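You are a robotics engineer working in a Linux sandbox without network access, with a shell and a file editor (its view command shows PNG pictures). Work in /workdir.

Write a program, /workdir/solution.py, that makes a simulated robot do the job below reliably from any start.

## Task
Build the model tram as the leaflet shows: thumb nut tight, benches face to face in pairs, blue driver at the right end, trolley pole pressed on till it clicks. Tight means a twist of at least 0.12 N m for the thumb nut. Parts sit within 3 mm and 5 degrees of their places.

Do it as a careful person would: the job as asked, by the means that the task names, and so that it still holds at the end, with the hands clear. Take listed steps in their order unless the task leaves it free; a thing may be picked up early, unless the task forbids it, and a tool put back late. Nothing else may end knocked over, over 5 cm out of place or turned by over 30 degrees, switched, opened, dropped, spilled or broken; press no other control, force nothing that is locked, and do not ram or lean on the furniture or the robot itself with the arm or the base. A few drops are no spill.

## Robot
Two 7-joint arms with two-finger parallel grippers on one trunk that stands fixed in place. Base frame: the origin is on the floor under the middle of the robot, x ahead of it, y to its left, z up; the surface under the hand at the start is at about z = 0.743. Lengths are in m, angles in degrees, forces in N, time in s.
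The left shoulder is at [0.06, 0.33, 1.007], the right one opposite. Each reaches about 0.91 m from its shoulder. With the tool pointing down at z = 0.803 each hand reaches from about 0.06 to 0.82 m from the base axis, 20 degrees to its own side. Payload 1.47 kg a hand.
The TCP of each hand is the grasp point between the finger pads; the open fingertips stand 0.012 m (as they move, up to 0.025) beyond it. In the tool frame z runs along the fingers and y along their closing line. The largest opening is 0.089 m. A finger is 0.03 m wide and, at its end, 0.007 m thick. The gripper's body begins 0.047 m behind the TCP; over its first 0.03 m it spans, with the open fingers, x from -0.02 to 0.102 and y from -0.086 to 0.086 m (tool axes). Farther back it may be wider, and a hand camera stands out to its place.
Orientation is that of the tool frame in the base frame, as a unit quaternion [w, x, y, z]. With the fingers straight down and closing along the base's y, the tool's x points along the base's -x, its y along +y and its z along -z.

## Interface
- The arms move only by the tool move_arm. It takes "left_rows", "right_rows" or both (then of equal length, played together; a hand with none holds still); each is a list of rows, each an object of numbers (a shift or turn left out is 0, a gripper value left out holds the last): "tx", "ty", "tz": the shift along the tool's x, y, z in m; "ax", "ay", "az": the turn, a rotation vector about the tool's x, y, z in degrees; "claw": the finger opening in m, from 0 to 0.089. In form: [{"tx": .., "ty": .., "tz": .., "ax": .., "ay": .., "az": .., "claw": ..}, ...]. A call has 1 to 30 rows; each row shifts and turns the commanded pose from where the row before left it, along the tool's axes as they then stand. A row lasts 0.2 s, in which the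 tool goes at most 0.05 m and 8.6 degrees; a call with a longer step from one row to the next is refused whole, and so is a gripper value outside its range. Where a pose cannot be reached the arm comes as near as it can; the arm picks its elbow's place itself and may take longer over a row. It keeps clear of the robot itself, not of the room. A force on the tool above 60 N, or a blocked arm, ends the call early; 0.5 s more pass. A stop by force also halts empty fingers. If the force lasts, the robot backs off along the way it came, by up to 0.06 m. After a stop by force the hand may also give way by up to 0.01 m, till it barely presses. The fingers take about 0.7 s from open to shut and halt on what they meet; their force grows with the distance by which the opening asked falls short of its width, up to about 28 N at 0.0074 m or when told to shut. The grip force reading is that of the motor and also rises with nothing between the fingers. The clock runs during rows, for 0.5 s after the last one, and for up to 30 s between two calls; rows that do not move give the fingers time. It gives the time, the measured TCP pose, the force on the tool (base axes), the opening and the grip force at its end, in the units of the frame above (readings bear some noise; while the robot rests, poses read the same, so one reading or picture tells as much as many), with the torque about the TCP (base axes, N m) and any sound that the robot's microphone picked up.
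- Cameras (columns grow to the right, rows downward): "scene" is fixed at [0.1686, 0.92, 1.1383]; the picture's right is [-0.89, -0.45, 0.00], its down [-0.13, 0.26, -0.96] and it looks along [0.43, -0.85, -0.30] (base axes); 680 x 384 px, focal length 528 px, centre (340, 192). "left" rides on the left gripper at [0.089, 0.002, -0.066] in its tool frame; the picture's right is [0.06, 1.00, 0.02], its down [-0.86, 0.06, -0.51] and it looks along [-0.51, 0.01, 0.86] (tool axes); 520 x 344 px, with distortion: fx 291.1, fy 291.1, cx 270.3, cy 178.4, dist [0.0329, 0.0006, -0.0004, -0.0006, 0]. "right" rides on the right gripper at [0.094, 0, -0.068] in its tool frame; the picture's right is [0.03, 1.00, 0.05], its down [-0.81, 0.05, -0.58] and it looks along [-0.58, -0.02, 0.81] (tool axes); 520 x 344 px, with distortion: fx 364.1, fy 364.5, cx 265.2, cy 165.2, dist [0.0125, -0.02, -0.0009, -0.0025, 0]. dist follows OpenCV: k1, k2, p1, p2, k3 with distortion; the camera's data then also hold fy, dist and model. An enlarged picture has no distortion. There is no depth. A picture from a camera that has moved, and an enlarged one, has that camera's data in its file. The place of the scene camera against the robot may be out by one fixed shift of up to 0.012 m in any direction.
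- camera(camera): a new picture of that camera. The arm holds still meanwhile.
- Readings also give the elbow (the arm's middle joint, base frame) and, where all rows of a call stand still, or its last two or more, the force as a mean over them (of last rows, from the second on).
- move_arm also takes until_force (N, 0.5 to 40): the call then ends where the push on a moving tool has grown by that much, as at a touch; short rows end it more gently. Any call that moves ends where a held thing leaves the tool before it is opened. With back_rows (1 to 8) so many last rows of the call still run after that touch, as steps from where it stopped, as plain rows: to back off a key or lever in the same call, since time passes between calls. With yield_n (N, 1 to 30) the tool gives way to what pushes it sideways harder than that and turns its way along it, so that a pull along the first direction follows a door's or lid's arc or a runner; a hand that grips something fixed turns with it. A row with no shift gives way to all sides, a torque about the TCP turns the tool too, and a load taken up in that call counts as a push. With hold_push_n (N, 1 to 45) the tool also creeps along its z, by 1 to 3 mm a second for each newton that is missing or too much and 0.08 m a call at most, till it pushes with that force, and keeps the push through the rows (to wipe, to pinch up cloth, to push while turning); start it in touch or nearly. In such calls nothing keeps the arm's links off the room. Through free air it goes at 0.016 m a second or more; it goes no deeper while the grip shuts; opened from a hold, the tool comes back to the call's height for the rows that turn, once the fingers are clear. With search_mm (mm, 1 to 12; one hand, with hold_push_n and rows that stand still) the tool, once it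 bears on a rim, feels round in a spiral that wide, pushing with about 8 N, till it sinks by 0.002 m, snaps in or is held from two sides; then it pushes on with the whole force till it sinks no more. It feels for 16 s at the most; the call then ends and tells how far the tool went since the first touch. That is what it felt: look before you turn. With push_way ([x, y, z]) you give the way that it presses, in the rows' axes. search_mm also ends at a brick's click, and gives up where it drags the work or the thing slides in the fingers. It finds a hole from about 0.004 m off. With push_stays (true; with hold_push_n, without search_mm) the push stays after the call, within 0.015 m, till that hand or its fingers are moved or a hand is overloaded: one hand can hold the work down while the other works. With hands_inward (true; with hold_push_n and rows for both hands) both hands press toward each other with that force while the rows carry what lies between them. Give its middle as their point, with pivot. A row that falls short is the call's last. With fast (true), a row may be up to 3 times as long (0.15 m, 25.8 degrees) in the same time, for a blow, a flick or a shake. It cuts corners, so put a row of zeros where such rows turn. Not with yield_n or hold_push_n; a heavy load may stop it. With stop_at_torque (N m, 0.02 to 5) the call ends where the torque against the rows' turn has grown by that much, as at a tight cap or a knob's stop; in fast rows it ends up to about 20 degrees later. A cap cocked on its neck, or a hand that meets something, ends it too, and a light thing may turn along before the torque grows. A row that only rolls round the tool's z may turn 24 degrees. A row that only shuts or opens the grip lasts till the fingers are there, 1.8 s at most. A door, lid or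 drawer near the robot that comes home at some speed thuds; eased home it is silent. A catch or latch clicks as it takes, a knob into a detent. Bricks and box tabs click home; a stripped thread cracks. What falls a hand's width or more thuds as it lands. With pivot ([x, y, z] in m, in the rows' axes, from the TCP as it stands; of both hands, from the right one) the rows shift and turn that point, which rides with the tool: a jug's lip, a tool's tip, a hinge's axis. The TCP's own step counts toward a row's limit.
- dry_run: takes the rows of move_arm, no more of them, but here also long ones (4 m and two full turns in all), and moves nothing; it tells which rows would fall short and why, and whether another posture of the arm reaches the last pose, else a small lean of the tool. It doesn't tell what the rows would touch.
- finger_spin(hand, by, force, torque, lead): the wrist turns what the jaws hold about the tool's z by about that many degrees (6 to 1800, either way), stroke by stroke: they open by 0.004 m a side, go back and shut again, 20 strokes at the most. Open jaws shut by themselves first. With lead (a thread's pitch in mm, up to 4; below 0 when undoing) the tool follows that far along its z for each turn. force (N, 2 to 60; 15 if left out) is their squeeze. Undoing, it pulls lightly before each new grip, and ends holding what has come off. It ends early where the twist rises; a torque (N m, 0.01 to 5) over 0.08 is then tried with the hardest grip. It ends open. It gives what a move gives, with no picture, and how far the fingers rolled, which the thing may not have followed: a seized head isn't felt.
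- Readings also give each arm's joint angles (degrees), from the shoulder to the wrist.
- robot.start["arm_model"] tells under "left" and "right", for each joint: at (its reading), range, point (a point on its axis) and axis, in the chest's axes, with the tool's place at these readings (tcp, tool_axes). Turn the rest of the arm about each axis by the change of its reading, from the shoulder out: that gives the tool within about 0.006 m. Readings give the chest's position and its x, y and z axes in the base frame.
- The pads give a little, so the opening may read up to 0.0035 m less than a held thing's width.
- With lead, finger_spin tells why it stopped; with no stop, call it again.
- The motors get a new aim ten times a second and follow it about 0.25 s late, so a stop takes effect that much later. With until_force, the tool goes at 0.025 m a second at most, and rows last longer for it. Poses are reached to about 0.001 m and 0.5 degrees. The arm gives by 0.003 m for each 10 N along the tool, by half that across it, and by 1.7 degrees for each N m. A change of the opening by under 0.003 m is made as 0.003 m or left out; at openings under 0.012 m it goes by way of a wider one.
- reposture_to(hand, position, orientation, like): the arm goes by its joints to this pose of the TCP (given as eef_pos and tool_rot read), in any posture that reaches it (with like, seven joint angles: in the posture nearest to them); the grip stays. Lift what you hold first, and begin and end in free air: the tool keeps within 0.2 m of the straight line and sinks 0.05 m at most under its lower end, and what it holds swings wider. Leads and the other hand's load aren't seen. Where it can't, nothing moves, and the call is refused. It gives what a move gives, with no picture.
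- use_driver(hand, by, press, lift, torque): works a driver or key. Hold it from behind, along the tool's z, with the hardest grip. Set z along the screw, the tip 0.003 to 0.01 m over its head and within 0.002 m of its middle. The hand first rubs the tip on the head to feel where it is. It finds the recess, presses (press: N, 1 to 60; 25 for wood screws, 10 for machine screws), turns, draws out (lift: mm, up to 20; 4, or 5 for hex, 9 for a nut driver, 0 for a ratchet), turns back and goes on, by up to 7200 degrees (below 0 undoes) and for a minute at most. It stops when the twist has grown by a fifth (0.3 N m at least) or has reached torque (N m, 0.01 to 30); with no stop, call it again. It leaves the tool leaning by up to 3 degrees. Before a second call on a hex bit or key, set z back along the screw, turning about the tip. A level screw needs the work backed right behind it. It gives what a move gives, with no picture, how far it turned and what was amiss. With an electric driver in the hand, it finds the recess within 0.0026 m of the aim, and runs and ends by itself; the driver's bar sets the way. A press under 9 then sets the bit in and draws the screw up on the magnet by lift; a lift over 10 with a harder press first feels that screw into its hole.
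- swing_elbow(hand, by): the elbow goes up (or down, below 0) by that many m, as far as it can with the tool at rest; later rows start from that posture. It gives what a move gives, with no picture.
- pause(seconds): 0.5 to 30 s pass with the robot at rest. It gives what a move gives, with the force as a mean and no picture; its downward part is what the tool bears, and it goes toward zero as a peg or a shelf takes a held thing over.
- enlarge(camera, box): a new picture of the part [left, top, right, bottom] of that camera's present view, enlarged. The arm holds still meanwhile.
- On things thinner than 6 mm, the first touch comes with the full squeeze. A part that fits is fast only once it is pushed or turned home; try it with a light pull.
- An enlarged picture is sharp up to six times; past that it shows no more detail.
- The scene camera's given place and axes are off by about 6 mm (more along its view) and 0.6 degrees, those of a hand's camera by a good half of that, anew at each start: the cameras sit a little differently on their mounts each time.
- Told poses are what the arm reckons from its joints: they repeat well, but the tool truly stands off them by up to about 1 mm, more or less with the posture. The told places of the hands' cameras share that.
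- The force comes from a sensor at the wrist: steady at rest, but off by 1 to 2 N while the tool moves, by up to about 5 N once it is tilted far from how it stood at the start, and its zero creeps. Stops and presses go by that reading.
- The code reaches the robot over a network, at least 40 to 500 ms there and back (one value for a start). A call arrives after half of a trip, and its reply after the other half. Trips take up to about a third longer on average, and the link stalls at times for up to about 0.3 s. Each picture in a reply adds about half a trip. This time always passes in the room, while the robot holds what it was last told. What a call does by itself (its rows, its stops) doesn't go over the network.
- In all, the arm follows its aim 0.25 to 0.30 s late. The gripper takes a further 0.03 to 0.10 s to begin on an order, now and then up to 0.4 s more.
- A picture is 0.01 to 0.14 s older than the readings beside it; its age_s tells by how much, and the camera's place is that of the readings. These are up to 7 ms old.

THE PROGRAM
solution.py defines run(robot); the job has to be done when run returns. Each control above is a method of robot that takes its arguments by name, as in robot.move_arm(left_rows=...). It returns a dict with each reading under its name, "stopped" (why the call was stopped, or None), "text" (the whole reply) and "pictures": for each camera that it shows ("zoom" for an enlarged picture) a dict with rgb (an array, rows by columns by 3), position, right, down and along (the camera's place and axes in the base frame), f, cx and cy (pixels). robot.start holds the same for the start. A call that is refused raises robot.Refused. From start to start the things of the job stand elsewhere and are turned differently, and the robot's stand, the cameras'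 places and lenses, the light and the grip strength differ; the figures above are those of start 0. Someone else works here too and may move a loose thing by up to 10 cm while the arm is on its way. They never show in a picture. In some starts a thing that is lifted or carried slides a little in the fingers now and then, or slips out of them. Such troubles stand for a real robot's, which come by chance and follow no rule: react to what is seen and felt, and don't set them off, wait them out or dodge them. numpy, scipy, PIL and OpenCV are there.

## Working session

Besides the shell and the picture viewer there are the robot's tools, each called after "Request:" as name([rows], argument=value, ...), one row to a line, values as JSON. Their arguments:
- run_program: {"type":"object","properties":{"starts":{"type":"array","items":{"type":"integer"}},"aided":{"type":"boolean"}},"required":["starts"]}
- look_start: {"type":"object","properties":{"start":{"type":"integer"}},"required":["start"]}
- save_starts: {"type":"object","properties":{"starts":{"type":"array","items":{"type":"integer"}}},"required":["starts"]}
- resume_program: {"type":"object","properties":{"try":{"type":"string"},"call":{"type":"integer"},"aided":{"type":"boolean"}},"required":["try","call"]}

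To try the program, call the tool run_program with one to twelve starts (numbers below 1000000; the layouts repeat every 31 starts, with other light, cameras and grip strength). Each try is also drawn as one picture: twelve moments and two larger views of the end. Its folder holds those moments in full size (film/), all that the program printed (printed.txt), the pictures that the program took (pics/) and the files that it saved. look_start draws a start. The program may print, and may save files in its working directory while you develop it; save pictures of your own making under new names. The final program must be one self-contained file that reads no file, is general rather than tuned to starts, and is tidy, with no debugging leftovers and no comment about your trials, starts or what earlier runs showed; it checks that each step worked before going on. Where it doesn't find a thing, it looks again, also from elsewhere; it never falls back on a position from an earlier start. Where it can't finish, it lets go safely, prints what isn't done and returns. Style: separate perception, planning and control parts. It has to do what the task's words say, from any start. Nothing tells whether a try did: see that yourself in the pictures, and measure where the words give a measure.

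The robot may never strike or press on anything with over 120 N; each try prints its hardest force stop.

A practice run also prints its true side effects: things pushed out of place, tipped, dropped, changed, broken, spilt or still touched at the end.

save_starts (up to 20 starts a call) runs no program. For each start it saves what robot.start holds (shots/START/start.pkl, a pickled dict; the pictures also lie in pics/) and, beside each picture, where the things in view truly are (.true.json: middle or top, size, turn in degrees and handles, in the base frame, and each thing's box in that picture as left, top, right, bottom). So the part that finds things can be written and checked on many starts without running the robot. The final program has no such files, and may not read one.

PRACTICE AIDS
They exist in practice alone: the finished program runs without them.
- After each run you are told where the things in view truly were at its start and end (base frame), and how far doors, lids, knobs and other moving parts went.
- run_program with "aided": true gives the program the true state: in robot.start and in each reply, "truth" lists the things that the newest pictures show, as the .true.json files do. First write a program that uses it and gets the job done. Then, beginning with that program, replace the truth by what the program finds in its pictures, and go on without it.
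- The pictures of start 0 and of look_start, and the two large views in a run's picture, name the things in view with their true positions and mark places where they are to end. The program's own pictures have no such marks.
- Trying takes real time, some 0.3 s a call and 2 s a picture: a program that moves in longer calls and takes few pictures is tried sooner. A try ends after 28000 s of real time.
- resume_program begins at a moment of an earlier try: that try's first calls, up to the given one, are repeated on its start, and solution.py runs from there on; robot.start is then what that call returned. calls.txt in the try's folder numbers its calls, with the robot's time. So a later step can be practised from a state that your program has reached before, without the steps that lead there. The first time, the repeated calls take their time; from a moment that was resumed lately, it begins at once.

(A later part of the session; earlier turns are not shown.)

```bash
cd /workdir; cat src/f_plan.py
```

```text
# ======================================================================================
# Planning: grips, places to set things down, handovers and viewpoints
# ======================================================================================

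SPREAD = 14.0
BACKED_OFF = shift(z=-45)


class World:
    """What is believed of the table: the loose things on it, and the parts built in, by seat name."""

    def __init__(self, table):
        self.table, self.loose, self.model, self.reserved = table, [], {}, []

    def bodies(self, but=None):
        return [body for body in [*self.loose, *self.model.values(), self.table.leaflet] if body and body is not but]

    def known(self, but=None):
        return [body for body in self.bodies(but) if body.kind != 'stray']

    def terrain(self, but=None):
        return Terrain(self.table, self.bodies(but))

    def of_kind(self, kind):
        return [body for body in self.loose if body.kind == kind]

    def left_to_build(self, kind):
        return COUNTS[kind] - sum(body.kind == kind for body in self.model.values())

    def note(self, new):
        """Takes in a body that was seen, in place of any stray that stood for it."""
        self.loose = [body for body in self.loose if not new.is_same(body) and
                      (body.kind != 'stray' or norm((body.middle - new.middle)[:2]) > body.shape.radius)] + [new]

    def forget(self, lost):
        """Drops a body that is not where it was; the rack and the sides in it go together."""
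        racks = [rack for rack in self.of_kind('rack') if norm((rack.middle - lost.middle)[:2]) < 30]
        self.loose = [body for body in self.loose if body is not lost
                      and all(norm((rack.middle - body.middle)[:2]) > 30 for rack in racks)]

    def place_of(self, seat):
        return self.model[seat.base].pose @ seat.pose

    def assembly(self, name, whole=False, but=None):
        """A part joined with those that sit on it, or with the whole model; and all other bodies."""
        base = self.model[name]
        names = [name, *[seat.name for seat in SEATS if whole or seat.base == name]]
        parts = [part for key, part in self.model.items() if key in names and part is not but]
        shape = Assembly([part.at(inv(base.pose) @ part.pose) for part in parts])
        return Body(base.kind, base.pose, shape), [body for body in self.known() if body not in parts]

    def move_model(self, part, pose):
        """Moves the whole model so that one of its parts gets a pose."""
        change = pose @ inv(part.pose)
        for body in self.model.values():
            body.pose = change @ body.pose


@dataclass
class Grips:
    """Tool poses in a part's frame, with the width held and a cost for each."""
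    poses: np.ndarray
    widths: np.ndarray
    costs: np.ndarray


@dataclass
class Plan:
    """An arm takes a body with a grip and brings it to a goal: its seat, a free spot, or the other hand."""
    cost: float
    side: str
    body: Body
    grip: np.ndarray
    width: float
    goal: np.ndarray
    to_seat: bool = False
    onward: 'Plan' = None


@functools.cache
def moving_grips(kind):
    """Grips from all around a part's pinches in which only the pads touch it."""
    shape, found = SHAPES[kind], []
    for point, axis, width in PINCHES[kind]:
        frame = shift(*point)
        along = unit(np.cross(axis, np.cross(axis, Z if abs(axis[2]) < 0.8 else Y)))
        frame[:3, :3] = np.c_[np.cross(axis, along), axis, along]
        hands = [hand_at(width + extra).shape for extra in (1, SPREAD)]
        asides = (0, -8, 8, -12.5, 12.5) if width < 10 else (0, -8, 8)
        for lean, flip, depth, aside in itertools.product(range(0, 360, 15), (0, 180), (3, 6, 10), asides):
            grip = frame @ turn(Y * lean) @ turn(Z * flip) @ shift(aside, 0, depth - tip_length(width))
            points = apply(inv(grip), shape.skin)
            points = points[points[:, 2] < 26]
            if all(hand.distance(points).min() > 0.1 for hand in hands):
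                lever = norm((point - shape.middle)[:2])
                found.append((grip, width, 6 / depth + abs(aside) / 8 + lever / 30 + (6 if width == 6 else 0)))
    return Grips(*map(np.array, zip(*found)))


def seating_grips(kind, place, seat):
    """The grips with which a part can be built in, and the pose in which it then ends."""
    tip, width = SEATING_GRIPS[kind]
    found = []
    for flip, likeness in itertools.product((0, 180), likenesses(kind)):
        grip = shift(*tip) @ turn(Z * flip) @ DOWN @ shift(z=-tip_length(width))
        looks_outward = (seat.pose @ grip)[0, 0] * seat.pose[0, 3] < -40
        found.append((likeness @ grip, width, 1.5 * looks_outward, place @ inv(likeness)))
    *grips, goals = map(np.array, zip(*found))
    return Grips(*grips), goals


def entry_costs(kind, place, tools, side):
    """An arm's strain in each way of entry, given the tool's poses with the part seated."""
    return np.array([Posture(place @ slanted(entry) @ inv(place) @ tools, side).strain + 0.05 * rank
                     for rank, entry in enumerate(ENTRIES.get(kind, [()]))])


def best_entry(arm, place):
    kind = arm.load.kind
    return ENTRIES.get(kind, [()])[entry_costs(kind, place, place @ inv(arm.load.pose), arm.side).argmin()]


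def effort(tools, side):
    """The cost of an arm's tool poses near the table: strain and lean, and infinite out of reach."""
    lean = np.degrees(np.arccos(np.clip(-tools[..., 2, 2], -1, 1)))
    return np.where((lean < 68) & (np.abs(tools[..., 2, 1]) < 0.5), Posture(tools, side).strain + lean / 15, np.inf)


def in_order(costs, limit):
    """The indices of the lowest finite costs, the lowest first."""
    order = np.argsort(costs, axis=None)[:limit]
    return zip(*np.unravel_index(order[np.isfinite(costs.ravel()[order])], costs.shape))


class Planner:
    """Finds ways to bring one loose body to its seat, or to other places on the table."""

    def __init__(self, world, body, ignored=None, kept_free=()):
        others = [other for other in world.bodies(body) if other is not ignored]
        self.world, self.kind, self.terrain = world, body.kind, Terrain(world.table, others)
        self.ground = Terrain(world.table, [*others, *world.reserved, *kept_free])

    def _fits(self, tool, width, side):
        approach = np.array([tool, tool @ shift(z=-20), tool @ BACKED_OFF])
        return self.terrain.headroom(tool, width, side) > 0.4 \
            and self.terrain.headroom(approach, width + SPREAD, side).min() > 0.4

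    def _picks(self, body, grips, side):
        """The cost of taking a body where it lies with each grip."""
        costs = grips.costs + effort(body.pose @ grips.poses, side)
        for (k,) in in_order(costs, None):
            if not self._fits(body.pose @ grips.poses[k], grips.widths[k], side):
                costs[k] = np.inf
        return costs

    def _seatings(self, seat, side):
        """The seating grips, with what it costs an arm to build the part in with each."""
        place = self.world.place_of(seat)
        grips, goals = seating_grips(self.kind, place, seat)
        hovers = shift(z=seat.depth + 25) @ goals @ grips.poses
        room = self.terrain.headroom(hovers, grips.widths[0], side)
        strain = np.maximum(Posture(hovers, side).strain, entry_costs(self.kind, place, goals @ grips.poses, side).min(0))
        grips.costs = np.where(room > -20, grips.costs + strain, np.inf)
        return grips, goals

    def direct(self, body, seat):
        plans = []
        for side in SIDES:
            grips, goals = self._seatings(seat, side)
            costs = self._picks(body, grips, side)
            plans += [Plan(costs[k], side, body, grips.poses[k], grips.widths[k], goals[k], True)
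                      for (k,) in in_order(costs, 3)]
        return sorted(plans, key=lambda plan: plan.cost)

    def spots(self, body, up_directions, spacing=40):
        """Resting poses on free parts of the table, with a cost for distance and lack of room."""
        grid = np.array(list(itertools.product(range(320, 800, spacing), range(-600, 640, spacing),
                                               [self.world.table.level])))
        room = self.ground.free_radius(grid) - body.shape.radius * (0.6 if body.shape.radius > 60 else 1)
        grid, room = grid[room > 14], room[room > 14]
        turned = np.array([resting(self.kind, up, yaw, np.zeros(3)) for up in up_directions for yaw in range(0, 360, 30)])
        poses = (np.array([shift(*spot) for spot in grid]).reshape(-1, 1, 4, 4) @ turned).reshape(-1, 4, 4)
        costs = np.repeat(norm(grid - body.middle) / 200 + 40 / room, len(turned))
        points = apply_each(poses, body.shape.skin[::3])
        free = (self.ground.above(points * (1, 1, 0) + Z * self.world.table.level, 22) > -1) \
            & (self.world.table.edge_gap(points).min(-1) > 30) \
            & (norm(points - apply(body.pose, body.shape.skin[::3])).max(-1) > 8)
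        return poses[free], costs[free]

    def moves(self, body, goals, goal_costs, limit=6):
        """Plans that set a body down at one of some poses."""
        grips, plans = moving_grips(self.kind), []
        for side in SIDES:
            picks = self._picks(body, grips, side)
            usable = np.array([k for (k,) in in_order(picks, 240)], int)
            costs = np.where(norm(goals[:, :3, 3] - shoulder(side)) < 830, goal_costs, np.inf)
            near = np.array([k for (k,) in in_order(costs, 900)], int)
            near = np.r_[near[:100], near[100::5]]
            if not len(usable) or not len(near):
                continue
            tools = goals[near, None] @ grips.poses[usable]
            total = costs[near, None] + picks[usable] + effort(tools, side)
            for column, k in enumerate(usable):
                lowest = apply_each(tools[:, column], hand_at(round(grips.widths[k])).shape.hull)[..., 2].min(-1)
                total[lowest < self.world.table.level + 0.4, column] = np.inf
            taken = set()
            for row, column in in_order(total, 1500):
                k = usable[column]
                if len(taken) < 2 * limit and not {('goal', row), ('grip', k)} & taken \
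                        and self._fits(tools[row, column], grips.widths[k], side):
                    taken |= {('goal', row), ('grip', k)}
                    plans.append(Plan(total[row, column], side, body, grips.poses[k], grips.widths[k], goals[near[row]]))
        return sorted(plans, key=lambda plan: plan.cost)

    def set_downs(self, arm):
        """Free places where an arm can stand what it holds, the best first."""
        goals, costs = self.spots(arm.carried, ups(self.kind))
        tools = goals @ inv(arm.load.pose)
        return (goals[k] for (k,) in in_order(costs + effort(tools, arm.side), 600)
                if self._fits(shift(z=8) @ tools[k], arm.width, arm.side))

    def stagings(self, body, seat):
        """Plans that set a body down where it can be taken with a seating grip."""
        goals, costs = self.spots(body, ups(self.kind, False))
        onward = np.full(len(goals), np.inf)
        for side in SIDES:
            grips, _ = self._seatings(seat, side)
            onward = np.minimum(onward, (grips.costs + effort(goals[:, None] @ grips.poses, side)).min(1, initial=np.inf))
        return self.moves(body, goals, costs + 1.5 * onward + 4)

    def handovers(self, body, seat):
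        """Plans in which one hand lifts a body and the other takes it over with a seating grip."""
        grips, plans = moving_grips(self.kind), []
        for giver, taker in itertools.permutations(SIDES):
            picks, (seatings, goals) = self._picks(body, grips, giver), self._seatings(seat, taker)
            pairs = picks[:, None] + seatings.costs
            for k, n in in_order(pairs, None):
                giving, taking = hand_at(round(grips.widths[k]) + 8), hand_at(seatings.widths[n] + SPREAD)
                between = inv(seatings.poses[n]) @ grips.poses[k]
                room = min(taking.shape.distance(apply(between, giving.fingers[::3])).min(),
                           taking.shape.distance(apply(between, giving.body)).min() - 3)
                pairs[k, n] += 12 / room if room > 2.5 else np.inf
            for k, n in in_order(pairs, 4):
                for cost, meeting in self._meetings(giver, grips.poses[k], taker, seatings.poses[n]):
                    onward = Plan(0, taker, body, seatings.poses[n], seatings.widths[n], goals[n], True)
                    plans.append(Plan(pairs[k, n] + cost, giver, body, grips.poses[k], grips.widths[k], meeting,
                                      onward=onward))
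        return sorted(plans, key=lambda plan: plan.cost)

    def _meetings(self, giver, giving, taker, taking):
        """Poses of a part, low over free table, that both hands reach with their grips."""
        level, inward = self.world.table.level, -SIDES[taker]
        grid = np.array(list(itertools.product(range(400, 720, 40), range(-240, 280, 40), (level + 90, level + 170))))
        costs = 60 / np.clip(self.ground.free_radius(grid), 10, 80) + np.abs(grid[:, 1]) / 200 + (grid[:, 2] - level) / 60
        best = np.argsort(costs)[:40]
        turned = np.array([turn(Z * yaw) @ turn(X * inward * lean) @ turn(Z * roll) @ DOWN for yaw, lean, roll in
                           itertools.product(range(-60, 61, 20), range(25, 75, 15), range(0, 360, 20))])
        takes = np.array([shift(*spot) for spot in grid[best]])[:, None] @ turned
        gives = takes @ inv(taking) @ giving
        total = costs[best, None] + Posture(takes, taker).strain + Posture(gives, giver).strain \
            + 3 * norm(takes[..., :3, 2] - unit(inward * Y - Z)) + 3 * norm(gives[..., :3, 2] + unit(inward * Y + Z))
        clear = ((total[k], takes[k] @ inv(taking)) for k in in_order(total, 400)
                 if min(self.terrain.headroom(takes[k], 40, taker), self.terrain.headroom(gives[k], 40, giver)) > 30)
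        return itertools.islice(clear, 0, 30, 15)

    def plans(self, body, seat):
        """Plans that bring a body to its seat or nearer to it, the best first."""
        direct = self.direct(body, seat)
        yield from direct
        yield from self.stagings(body, seat) if self.kind != 'pole' else ()
        yield from self.handovers(body, seat) if self.kind in ('pole', 'side') else ()
        goals, costs = self.spots(body, ups(self.kind), 70)
        middle = norm(goals[:, :2, 3] - (520, 0)) / 100
        yield from self.moves(body, goals, costs + middle + (0 if self.kind == 'pole' else 6 * (1 - goals[:, 2, 2])))


def in_the_way(body, places):
    """Whether a body lies too near each of some places of the plinth."""
    margin = {'floor': 18, 'truck': 22, 'wheelset': 22, 'tray': 10, 'peg': 10, 'stray': 10, 'leaflet': 70}.get(body.kind, 32)
    local = (apply(body.pose, body.shape.skin[::2])[:, :2] - places[:, None, :2, 3]) @ places[:, :2, :2]
    return (np.abs(local) < SHAPES['plinth'].high[:2] + margin).all(-1).any(-1)


def work_places(world, plinth):
    """Places for the plinth, its present one first, with costs for poor reach, for clearing and for the move."""
    table = world.table
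    moves = np.array(list(itertools.product(range(420, 700, 20), range(-200, 220, 20), range(-90, 91, 15))))
    places = np.array([plinth.pose, *[shift(x, y, table.level) @ turn(Z * (heading(plinth.pose[:, 0]) + yaw))
                                      for x, y, yaw in moves]])
    costs = np.r_[0, 3 + norm(moves[:, :2] - plinth.middle[:2]) / 150 + np.abs(moves[:, 2]) / 90]
    tools = np.array([shift(x, 0, 175) @ turn(Z * flip) @ DOWN for x in (-95, 0, 95) for flip in (0, 180)])
    strains = np.array([Posture(places[:, None] @ tools, side).strain for side in SIDES])
    costs += np.minimum(strains, 4).mean((0, 2)) * 4
    costs += np.where(np.isfinite(strains.reshape(2, -1, 3, 2).min((0, 3))).all(1), 0, 100)
    edge = table.edge_gap(apply_each(places, plinth.shape.hull)).min(-1)
    costs += np.where(edge > 20, 60 / np.clip(edge, 20, 100), 100)
    for body in world.bodies(plinth):
        movable = body.kind not in (*FIXTURES, 'side')
        costs[1:] += in_the_way(body, places[1:]) * ((2.5 if body.shape.radius > 30 else 1.5) if movable else 1000)
    return places, np.where(costs < 500, costs, np.inf)


def viewpoint(mount, target, distance, attitude, above_middle=0.15):
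    """The tool pose of a given attitude whose camera sees a target from a distance, clear of the fingers."""
    camera = attitude @ mount
    return shift(*(target - distance * unit(camera[:3, :3] @ (0, -above_middle, 1)) - camera[:3, 3])) @ attitude


def attitude(yaw, tilt, ahead=0):
    """A tool that points down with its camera toward yaw; tilt steepens the view, ahead leans it along x."""
    return turn(Y * -ahead) @ turn(Z * yaw) @ turn(Y * -tilt) @ DOWN


def viewpoints(terrain, arm, target, distance, yaw, tilt):
    """Reachable viewpoints for a target with room below them, the nearest to the wished one first."""
    changes = np.array(list(itertools.product(range(-180, 180, 15), (-15, 0, 15, 30), (0, 15, 30), (0, 60))))
    tools = np.array([viewpoint(arm.mount, target, distance + farther, attitude(yaw + around, tilt + steeper, ahead))
                      for around, steeper, ahead, farther in changes])
    costs = Posture(tools, arm.side).strain + norm(changes / (15, 15, 20, 60))
    return (tools[k] for (k,) in in_order(costs, None) if terrain.headroom(tools[k], arm.opening, arm.side, (22, 22)) > 14)


def lookouts(world, arm, seat):
    """Tool poses that hold a part clear above the model, where the camera sees past it to its seat."""
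    part = arm.load.at(world.place_of(seat))
    rise = max(body.hull[:, 2].max() for body in world.model.values()) + 12 - part.hull[:, 2].min()
    aside = 58 if seat.kind in ('truck', 'floor', 'roof') else 0
    tools = np.array([part.pose @ shift(0, end * aside, rise) @ inv(arm.load.pose) for end in ENDS])
    return (tools[k] for (k,) in in_order(Posture(tools, arm.side).strain + norm(tools[:, :2, 3]) / 1000, None))
```

```bash
cd /workdir; cat src/h_eyes.py src/i_hands.py
```

```text
# ======================================================================================
# Control: looking at things
# ======================================================================================

class Eyes:
    """Carries the hand cameras to where they are needed and keeps the world up to date."""
    STATIONS = ((60, 90, 15), (290, -90, 22), (500, -90, 5))
    MORE_STATIONS = ((560, -60, 0), (400, 60, 25), (170, -60, 25), (0, 45, 15))
    CALIBRATION_VIEWS = ((115, 25), (70, -12), (20, 30), (-20, -12), (-70, 30), (-115, -5))

    def __init__(self, rig, world):
        self.rig, self.world, self.table = rig, world, world.table

    def _tour(self, side, stations):
        """Takes an arm to high places over its half of the table, and yields it at each."""
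        arm, outward = self.rig.use(side), SIDES[side]
        arm.set_opening(WIDEST)
        for y, yaw, tilt in stations:
            with contextlib.suppress(Setback):
                self.rig.reach_any(arm, (viewpoint(arm.mount, np.array([620, outward * (y - inward), self.table.level]),
                                                   490, attitude(outward * yaw, tilt, 17), 0) for inward in (0, 60, 120)))
                yield arm

    def _look_at(self, arm, target, distance, yaw, tilt):
        self.rig.reach_any(arm, viewpoints(self.world.terrain(), arm, target, distance, yaw, tilt))

    def get_bearings(self):
        """Finds the table's outline and height, and calibrates both cameras on the tram's floor."""
        self.table.shots, views, sightings = [], {side: [] for side in SIDES}, []
        for side in SIDES:
            self.rig.arms[side].correction = np.eye(4)
            for arm in self._tour(side, self.STATIONS):
                evidence = Evidence(arm.picture(), [])
                views[side].append(evidence.view)
                self.table.add(evidence)
                sightings += [Sighting(evidence, body, AT_ANY_LEVEL) for blob in evidence.blobs()
                              for _, body in guesses(evidence, blob, ['floor'], [self.table.level], False)[:1]]
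        floor = max(sightings, key=lambda sighting: sighting.score * sighting.shown, default=None)
        if not floor or not floor.is_sound:
            raise Setback("the tram's floor was not seen")
        self.table.outline()
        levels = [self._calibrate(self.rig.use(side), floor.body) for side in reversed(SIDES)]
        for side, arm in self.rig.arms.items():
            for view in views[side]:
                view.pose = view.pose @ arm.correction
        self.table.level = np.mean(levels)
        self.table.outline()

    def _calibrate(self, arm, floor):
        """Corrects an arm's camera from views all around the floor, and returns the height that it lies at."""
        fits = []
        for roll, tilt in self.CALIBRATION_VIEWS:
            yaw = heading(floor.middle - shoulder(arm.side)) + SIDES[arm.side] * roll
            self._look_at(arm, floor.middle, 230 + 4 * max(0, 10 - tilt), yaw, tilt)
            view = arm.picture(floor.hull)
            rough = Fit(floor, [view], freedom=AT_ANY_LEVEL, reach=14)
            fits.append(Fit(rough.body, [view], freedom=ANY_POSE, reach=2))
            floor = rough.body if fits[-1].quality > 0.6 else floor
        fits = [fit for fit in fits if fit.quality > 0.6]
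        if len(fits) < 5:
            raise Setback(f'the {arm.side} camera could not be calibrated')
        arm.correction, pose = calibrate(fits)
        return pose[2, 3]

    def survey(self, wanted=None):
        """Looks over the whole table; for a wanted kind, more thoroughly and only till one is found."""
        for stations in (self.STATIONS, self.MORE_STATIONS) if wanted else (self.STATIONS,):
            for side in SIDES:
                for arm in self._tour(side, stations):
                    self.scan(arm, wanted)
                    if self.world.of_kind(wanted):
                        return

    def search_near(self, kind, point):
        """Looks around a point, from several sides, till all loose parts of a kind are accounted for."""
        arm = self.rig.nearest(point)
        arm.set_opening(WIDEST)
        for around in (60, -60, 0):
            yaw = heading(point - shoulder(arm.side)) + around
            self._look_at(arm, np.r_[point[:2], self.table.level], 360, yaw, 15)
            self.scan(arm, kind)
            if not kind or len(self.world.of_kind(kind)) >= self.world.left_to_build(kind):
                return

    def scan(self, arm, toppled=None):
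        """Takes in all that a camera sees from where it is; one kind of part may lie on any face."""
        world, level = self.world, self.table.level
        wide = Evidence(arm.picture(), world.known())
        world.loose = [body for body in world.loose if not wide.denies(body)]
        kinds = [kind for kind in COUNTS if world.left_to_build(kind)]
        wide.explain(world.known())
        for blob in wide.blobs():
            spot = wide.view.on_level(blob.mean(0), level)
            if not wide.is_worth_a_look(blob, spot) or self.table.edge_gap(spot) < 0:
                continue
            corners = wide.view.on_level([blob.min(0) - 10, blob.max(0) + 10], level)
            close = Evidence(arm.picture(corners), world.known())
            for body in recognise(close, kinds, level, toppled):
                world.note(body)
            wide.explain(world.known())
            if wide.covered[blob[:, 1], blob[:, 0]].mean() < 0.2 and any(close.sharpness(b) > 0.4 for b in close.main_blobs()):
                world.note(stray(wide.view, blob, level))

    def examine(self, body):
        """Looks closer where needed: at the side that a mark is on, or at how a lying thing leans."""
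        if body.examined:
            return
        if body.kind in MARKS:
            self._read_mark(body)
        if body.pose[2, 2] < 0.99 and body.kind != 'wheelset':
            arm, views = self.rig.nearest(body.middle), []
            for around in (70, -70):
                self._look_at(arm, body.middle, 220, heading(body.middle - shoulder(arm.side)) + around, 10)
                views.append(arm.picture(body.surroundings(6)))
            body.pose = self._fit_or_forget(body, views, ANY_POSE / 4, 6)
        body.examined = True

    def _fit_or_forget(self, body, views, freedom, reach):
        fit = Fit(body, views, self.world.known(body), freedom, reach)
        paints, _ = Evidence(views[-1], self.world.known(body)).rate(fit.body)
        if fit.quality + paints < 1.15:
            self.world.forget(body)
            raise Lost(f'the {body.kind} is not where it was', body.kind, body.middle)
        return fit.pose

    def _read_mark(self, body):
        arm = self.rig.nearest(body.middle)
        arm.set_opening(WIDEST)
        outward = heading(body.middle - shoulder(arm.side))
        for face in sorted(ENDS, key=lambda face: abs(abs(wrap(heading(face * body.pose[:3, 1]) - outward)) - 110)):
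            self._look_at(arm, apply(body.pose, face * body.shape.high * Y), 240, heading(face * body.pose[:3, 1]), 0)
            view, others = arm.picture(body.surroundings(6)), self.world.known(body)
            body.pose = self._fit_or_forget(body, [view], RESTING, 5)
            front, back = sorted((body.pose, body.pose @ ABOUT_FACE[body.kind]), key=lambda p: apply(inv(p), view.eye)[1])
            strength = mark_strength(view, body.at(front), others)
            if strength is not None:
                body.pose = Fit(body.at(front if strength > 0.3 else back), [view], others, RESTING, 2).pose
                return
        raise Setback(f'the front of the {body.kind} cannot be seen')

    def locate(self, arm, body):
        """Finds the exact pose of a loose body in front of the hand."""
        looks_round = body.kind in FIGURES and abs(body.pose[2, 2]) > 0.9
        freedom = RESTING * (1, 1, 1, 1, 1, 0.001 if looks_round else 1)
        body.pose = self._fit_or_forget(body, [arm.picture(body.surroundings(10))], freedom, 7)

    def find_model(self):
        """Looks for the model from high above, in case that it was moved."""
        model, others = self.world.assembly('plinth', True)
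        arm = self.rig.nearest(model.middle)
        arm.set_opening(WIDEST)
        for around in (0, 50, -50):
            self._look_at(arm, model.middle, 420, heading(model.middle - shoulder(arm.side)) + around, 15)
            sighting = find_again(Evidence(arm.picture(), others), model)
            if sighting.is_sound:
                self.world.move_model(self.world.model['plinth'], sighting.body.pose)
                return
        raise Setback('the model cannot be found')

    def check_load(self, arm, views, freedom=IN_FINGERS):
        """Finds how the held part sits in the fingers; it may have slid."""
        held, others, axes = arm.carried, self.world.known(), arm.pose[:3, :3]
        steady = Fit(held, views, others, freedom, 2, axes)
        slid = Fit(held, views, others, SLIDING, 10, axes)
        best = slid if slid.quality > steady.quality + 0.08 else steady
        if best.quality < 0.35 or not arm.holds():
            raise Setback(f'the {held.kind} does not sit right in the fingers')
        arm.load.pose = inv(arm.pose) @ best.pose

    def line_up(self, arm, seat, first):
        """Finds, in the same pictures, the held part and what it goes on."""
        (base, others), held = self.world.assembly(seat.base), arm.carried
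        views = [arm.picture()]
        if held.shape.radius < 50:
            views.append(arm.picture(np.vstack([held.hull, held.at(self.world.place_of(seat)).surroundings(8)])))
        self.check_load(arm, views)
        fit = Fit(base, views, [*others, arm.carried], *((NUDGED, 6) if first else (UNMOVED, 1.5)))
        if fit.quality > 0.55:
            self.world.move_model(self.world.model[seat.base], fit.pose)
        elif first:
            raise Lost('the model is not where it was', 'plinth', base.middle)

    def check_seated(self, arm, seat):
        """Makes sure that a part which was let go sits in its place, in doubt from two more sides."""
        part = self.world.model[seat.name]
        if self._is_seated(part, seat, [arm.picture(part.surroundings(20))]):
            return
        self.find_model()
        arm, views = self.rig.nearest(part.middle), []
        for around in (60, -60):
            self._look_at(arm, part.middle, 230, heading(part.middle - shoulder(arm.side)) + around, 10)
            views.append(arm.picture(part.surroundings(20)))
        if not self._is_seated(part, seat, views):
            del self.world.model[seat.name]
            fit = Fit(part, views, self.world.known(), ANY_POSE, 10)
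            if fit.quality > 0.65:
                self.world.note(fit.body)
            raise Lost(f'the {seat.name} does not sit in its place', seat.kind, part.middle)

    def _is_seated(self, part, seat, views):
        world = self.world
        base, others = world.assembly(seat.base, but=part)
        below = Fit(base, views, others, NUDGED, 4)
        if below.quality > 0.5 and below.count > 80:
            world.move_model(world.model[seat.base], below.pose)
        snug, free = (Fit(part, views, world.known(part), freedom, reach) for freedom, reach in ((SEATED, 2), (LET_GO, 5)))
        fit = free if free.quality > snug.quality + 0.15 else snug
        if fit.quality < 0.5 or not sits_at(fit.body, part.pose):
            return False
        part.pose = shift(*fit.pose[:2, 3], part.pose[2, 3]) @ turn(Z * (heading(fit.pose[:, 1]) - 90))
        return True


# ======================================================================================
# Control: taking, handing over, setting down and building in
# ======================================================================================

class Hands:
    """Carries out plans, checking each step by touch and by sight."""
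    STROKE, PITCH, NUT_TORQUE = 240.0, 1.0, 0.17
    ASTRIDE = 9.0
    PECKS = [0.45 * np.sqrt(k) * apply(turn(Z * 137.5 * k), X)[:2] for k in range(20)]
    BEAR_DOWN = shift(z=-3.2)

    def __init__(self, rig, eyes, world):
        self.rig, self.eyes, self.world = rig, eyes, world

    def take(self, plan):
        arm, body = self.rig.use(plan.side), plan.body
        arm.set_opening(plan.width + SPREAD)
        expected = body.pose @ plan.grip
        self.rig.reach(arm, expected @ BACKED_OFF)
        self.eyes.locate(arm, body)
        if norm(gap(body.pose @ plan.grip, expected)) > 7:
            raise Changed(f'the {body.kind} lies a little differently')
        self._grasp(arm, body, plan)
        self.world.loose.remove(body)
        arm.follow([shift(z=14) @ arm.aim], 5)
        return arm

    def _grasp(self, arm, body, plan):
        tool = body.pose @ plan.grip
        arm.settle(tool @ BACKED_OFF, 1)
        touched = arm.feel(tool @ shift(z=-5), 5) or arm.feel(tool, 1.5)
        if touched and norm(gap(arm.pose, tool)[:3]) > 3:
            self._back_off(arm)
            raise Setback(f'the fingers met something on their way to the {body.kind}')
        if touched:
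            arm.follow([shift(z=1.5) @ arm.aim])
        arm.width = plan.width
        arm.set_opening(0)
        if not arm.holds():
            self._let_go(arm)
            raise Setback(f'the fingers did not close on the {body.kind}')
        nominal = inv(plan.grip)
        arm.load = body.at(nudge(nominal, gap(inv(arm.pose) @ tool, np.eye(4)) * (1, 0, 1, 0, 1, 0), np.zeros(3)))

    def _back_off(self, arm):
        arm.follow([arm.aim @ BACKED_OFF], 12)

    def _let_go(self, arm):
        arm.load = None
        arm.set_opening(arm.width + 10)
        self._back_off(arm)

    def hand_over(self, giver, plan):
        """Lets the other hand take the held part, and returns that arm."""
        onward, taker = plan.onward, self.rig.arms[plan.onward.side]
        self.eyes.check_load(giver, [giver.picture(giver.carried.surroundings(10))])
        self.rig.reach(giver, plan.goal @ inv(giver.load.pose))
        taker.set_opening(onward.width + SPREAD)
        hand = Body('hand', giver.pose, hand_at(round(giver.opening)).shape)
        self.rig.reach(taker, giver.carried.pose @ onward.grip @ BACKED_OFF, [hand, giver.carried])
        views = [arm.picture(giver.carried.surroundings(10)) for arm in (giver, taker)]
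        views[1].fingers += views[0].fingers
        self.eyes.check_load(giver, views)
        self._grasp(taker, giver.carried, onward)
        self._let_go(giver)
        giver.follow([shift(0, 70 * SIDES[giver.side], 30) @ giver.aim])
        self.rig.park(giver)
        self.eyes.check_load(taker, [taker.picture(taker.carried.surroundings(5))], HANDED_OVER)
        return taker

    def set_down(self, arm, goal):
        """Stands the held part on the table."""
        self.rig.reach(arm, shift(z=22) @ goal @ inv(arm.load.pose))
        self.eyes.check_load(arm, [arm.picture(arm.carried.surroundings(10))])
        arm.settle(shift(z=10) @ goal @ inv(arm.load.pose), 1)
        self._lower(arm, goal).examined = True

    def put_away(self, arm):
        """Frees a hand after a setback, feeling its way down from well above the table."""
        goals = itertools.islice(Planner(self.world, arm.load).set_downs(arm), 0, None, 12)
        self.rig.reach_any(arm, (shift(z=40) @ goal @ inv(arm.load.pose) for goal in goals))
        return self._lower(arm, shift(z=-40) @ arm.aim @ arm.load.pose)

    def _lower(self, arm, goal):
        arm.feel(shift(z=-5) @ goal @ inv(arm.load.pose), 1.5, 3)
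        body = arm.load.at(shift(*(arm.carried.pose - goal)[:2, 3]) @ goal)
        self.world.note(body)
        self._let_go(arm)
        return body

    def build_in(self, arm, seat, plan):
        """Brings the held part over its seat, lowers it in and lets go."""
        arm.clicked = False
        likeness = inv(plan.goal) @ self.world.place_of(seat)
        arm.load.pose = arm.load.pose @ likeness
        self.rig.reach_any(arm, lookouts(self.world, arm, seat))
        self.eyes.line_up(arm, seat, True)
        if not is_grip_usable(seat.kind, gap(arm.load.pose, inv(plan.grip) @ likeness)):
            raise Setback(f'the {seat.name} slid too far in the fingers')
        entry = best_entry(arm, self.world.place_of(seat))
        hover = self._tool_over(arm, seat, seat.depth + 4, slanted(entry, (-1.5, -1.5)))
        arm.settle(shift(z=arm.pose[2, 3] - hover[2, 3]) @ hover, 1)
        if arm.feel(hover, 4):
            raise Setback(f'the {seat.name} met something above its place')
        self._insert(arm, seat, entry)
        if seat.kind == 'nut':
            self._tighten(arm, seat)
        elif seat.kind == 'pole':
            self._press_on(arm, seat)
        else:
            self._let_go(arm)
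        self.world.model[seat.name] = Body(seat.kind, self.world.place_of(seat))
        if seat.kind == 'nut':
            self.eyes.find_model()
        else:
            self.eyes.check_seated(arm, seat)

    def _tool_over(self, arm, seat, height, slant=np.eye(4)):
        return shift(z=height) @ self.world.place_of(seat) @ slant @ inv(arm.load.pose)

    def _height(self, arm, seat):
        return arm.carried.pose[2, 3] - self.world.place_of(seat)[2, 3]

    def _insert(self, arm, seat, entry):
        """Lowers the part till it bears, at slightly different spots till it sinks as far as it goes without force."""
        for attempt, (x, y) in enumerate(self.PECKS[:6] if entry else self.PECKS):
            if entry or attempt % 5 == 0:
                self.eyes.line_up(arm, seat, False)
            if entry:
                self._slip_in(arm, seat, entry, (1.5, 2.2, 3)[attempt % 3])
                arm.feel(self._tool_over(arm, seat, -5), 1.5)
            else:
                arm.settle(self._tool_over(arm, seat, seat.depth + 3, shift(x, y)), 2)
                arm.feel(self._tool_over(arm, seat, -5, shift(x, y)), 1.5)
            if self._height(arm, seat) < LOOSE_HEIGHTS.get(seat.kind, 0) + 2:
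                return
            arm.follow([shift(z=4) @ arm.aim])
        raise Setback(f'the {seat.name} does not go in')

    def _slip_in(self, arm, seat, entry, leeway):
        """Dips a corner of the foot into its pocket, then slides it to each wall in turn and rights it there."""
        offsets, shares = [-leeway, -leeway], [1, 1]
        slants = [slanted(entry, offsets)]
        dipped = self._tool_over(arm, seat, 0, slants[0])
        arm.settle(shift(z=seat.depth + 2.5) @ dipped, 1)
        arm.feel(shift(z=-3) @ dipped, 1.2, 3)
        height = arm.pose[2, 3] - dipped[2, 3] - 1
        for k in range(len(entry)):
            for offsets[k], shares[k] in ((leeway / 2, 1), (leeway, 0), (0, 0)):
                slants.append(slanted(entry, offsets, shares))
        arm.follow([nudge(self._tool_over(arm, seat, height, slant), arm.offset) for slant in slants], 1)

    def _tighten(self, arm, seat):
        """Turns the nut down its post, stroke by stroke, till the wrist has twice felt it tight."""
        height, was_tight = self._height(arm, seat), False
        for _ in range(20):
            arm.set_opening(arm.width + 10)
            arm.twist(30 * round((arm.roll - self.STROKE / 2) / 30), 23)
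            arm.settle(shift(*self.world.place_of(seat)[:3, 3] + Z * height - arm.carried.pose[:3, 3]) @ arm.pose, 1)
            roll, rate = arm.roll, 2 if was_tight else 4 if height < 1.5 else 20
            is_tight = self._stroke(arm, rate)
            if is_tight and was_tight and height < 2:
                # The wrist springs back a little at a stop, so the last touch goes forward without one.
                arm.follow([self.BEAR_DOWN @ arm.aim])
                arm.twist(7, 2)
                return self._let_go(arm)
            height, was_tight = max(0.0, height - self.PITCH * (roll - arm.roll) / 360), is_tight
        self._let_go(arm)
        raise GiveUp('the thumb nut does not get tight')

    def _stroke(self, arm, rate):
        """Turns the nut, bearing down so that the plinth stays put; tells whether the twist reached its mark."""
        unloaded = arm.torque[2]
        arm.set_opening(0)
        arm.follow([self.BEAR_DOWN @ arm.aim])
        missing = np.clip(self.NUT_TORQUE - (arm.torque[2] - unloaded), 0.08, 0.3)
        return not arm.twist(self.STROKE, rate, stop_at_torque=float(missing)) and 'torque' in arm.stopped

    def _press_on(self, arm, seat):
        """Presses the pole till it clicks: in the grip, and if that slips, with the fingertips astride its rod."""
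        foot = self.world.place_of(seat)[:3, 3]
        on_top = shift(*foot + Z * (14.5 + tip_length(self.ASTRIDE)) - arm.pose[:3, 3]) @ arm.pose
        arm.press_till_click((10, 17, 24))
        self._let_go(arm)
        for _ in range(2):
            if arm.clicked:
                return
            arm.set_opening(self.ASTRIDE)
            arm.settle(shift(z=20) @ on_top, 2)
            arm.feel(shift(z=-8) @ on_top, 1.5)
            arm.press_till_click((24, 31, 38, 45, 45))
            self._back_off(arm)
            arm.set_opening(arm.width + 10)
        if not arm.clicked:
            raise GiveUp('the trolley pole does not click')
```

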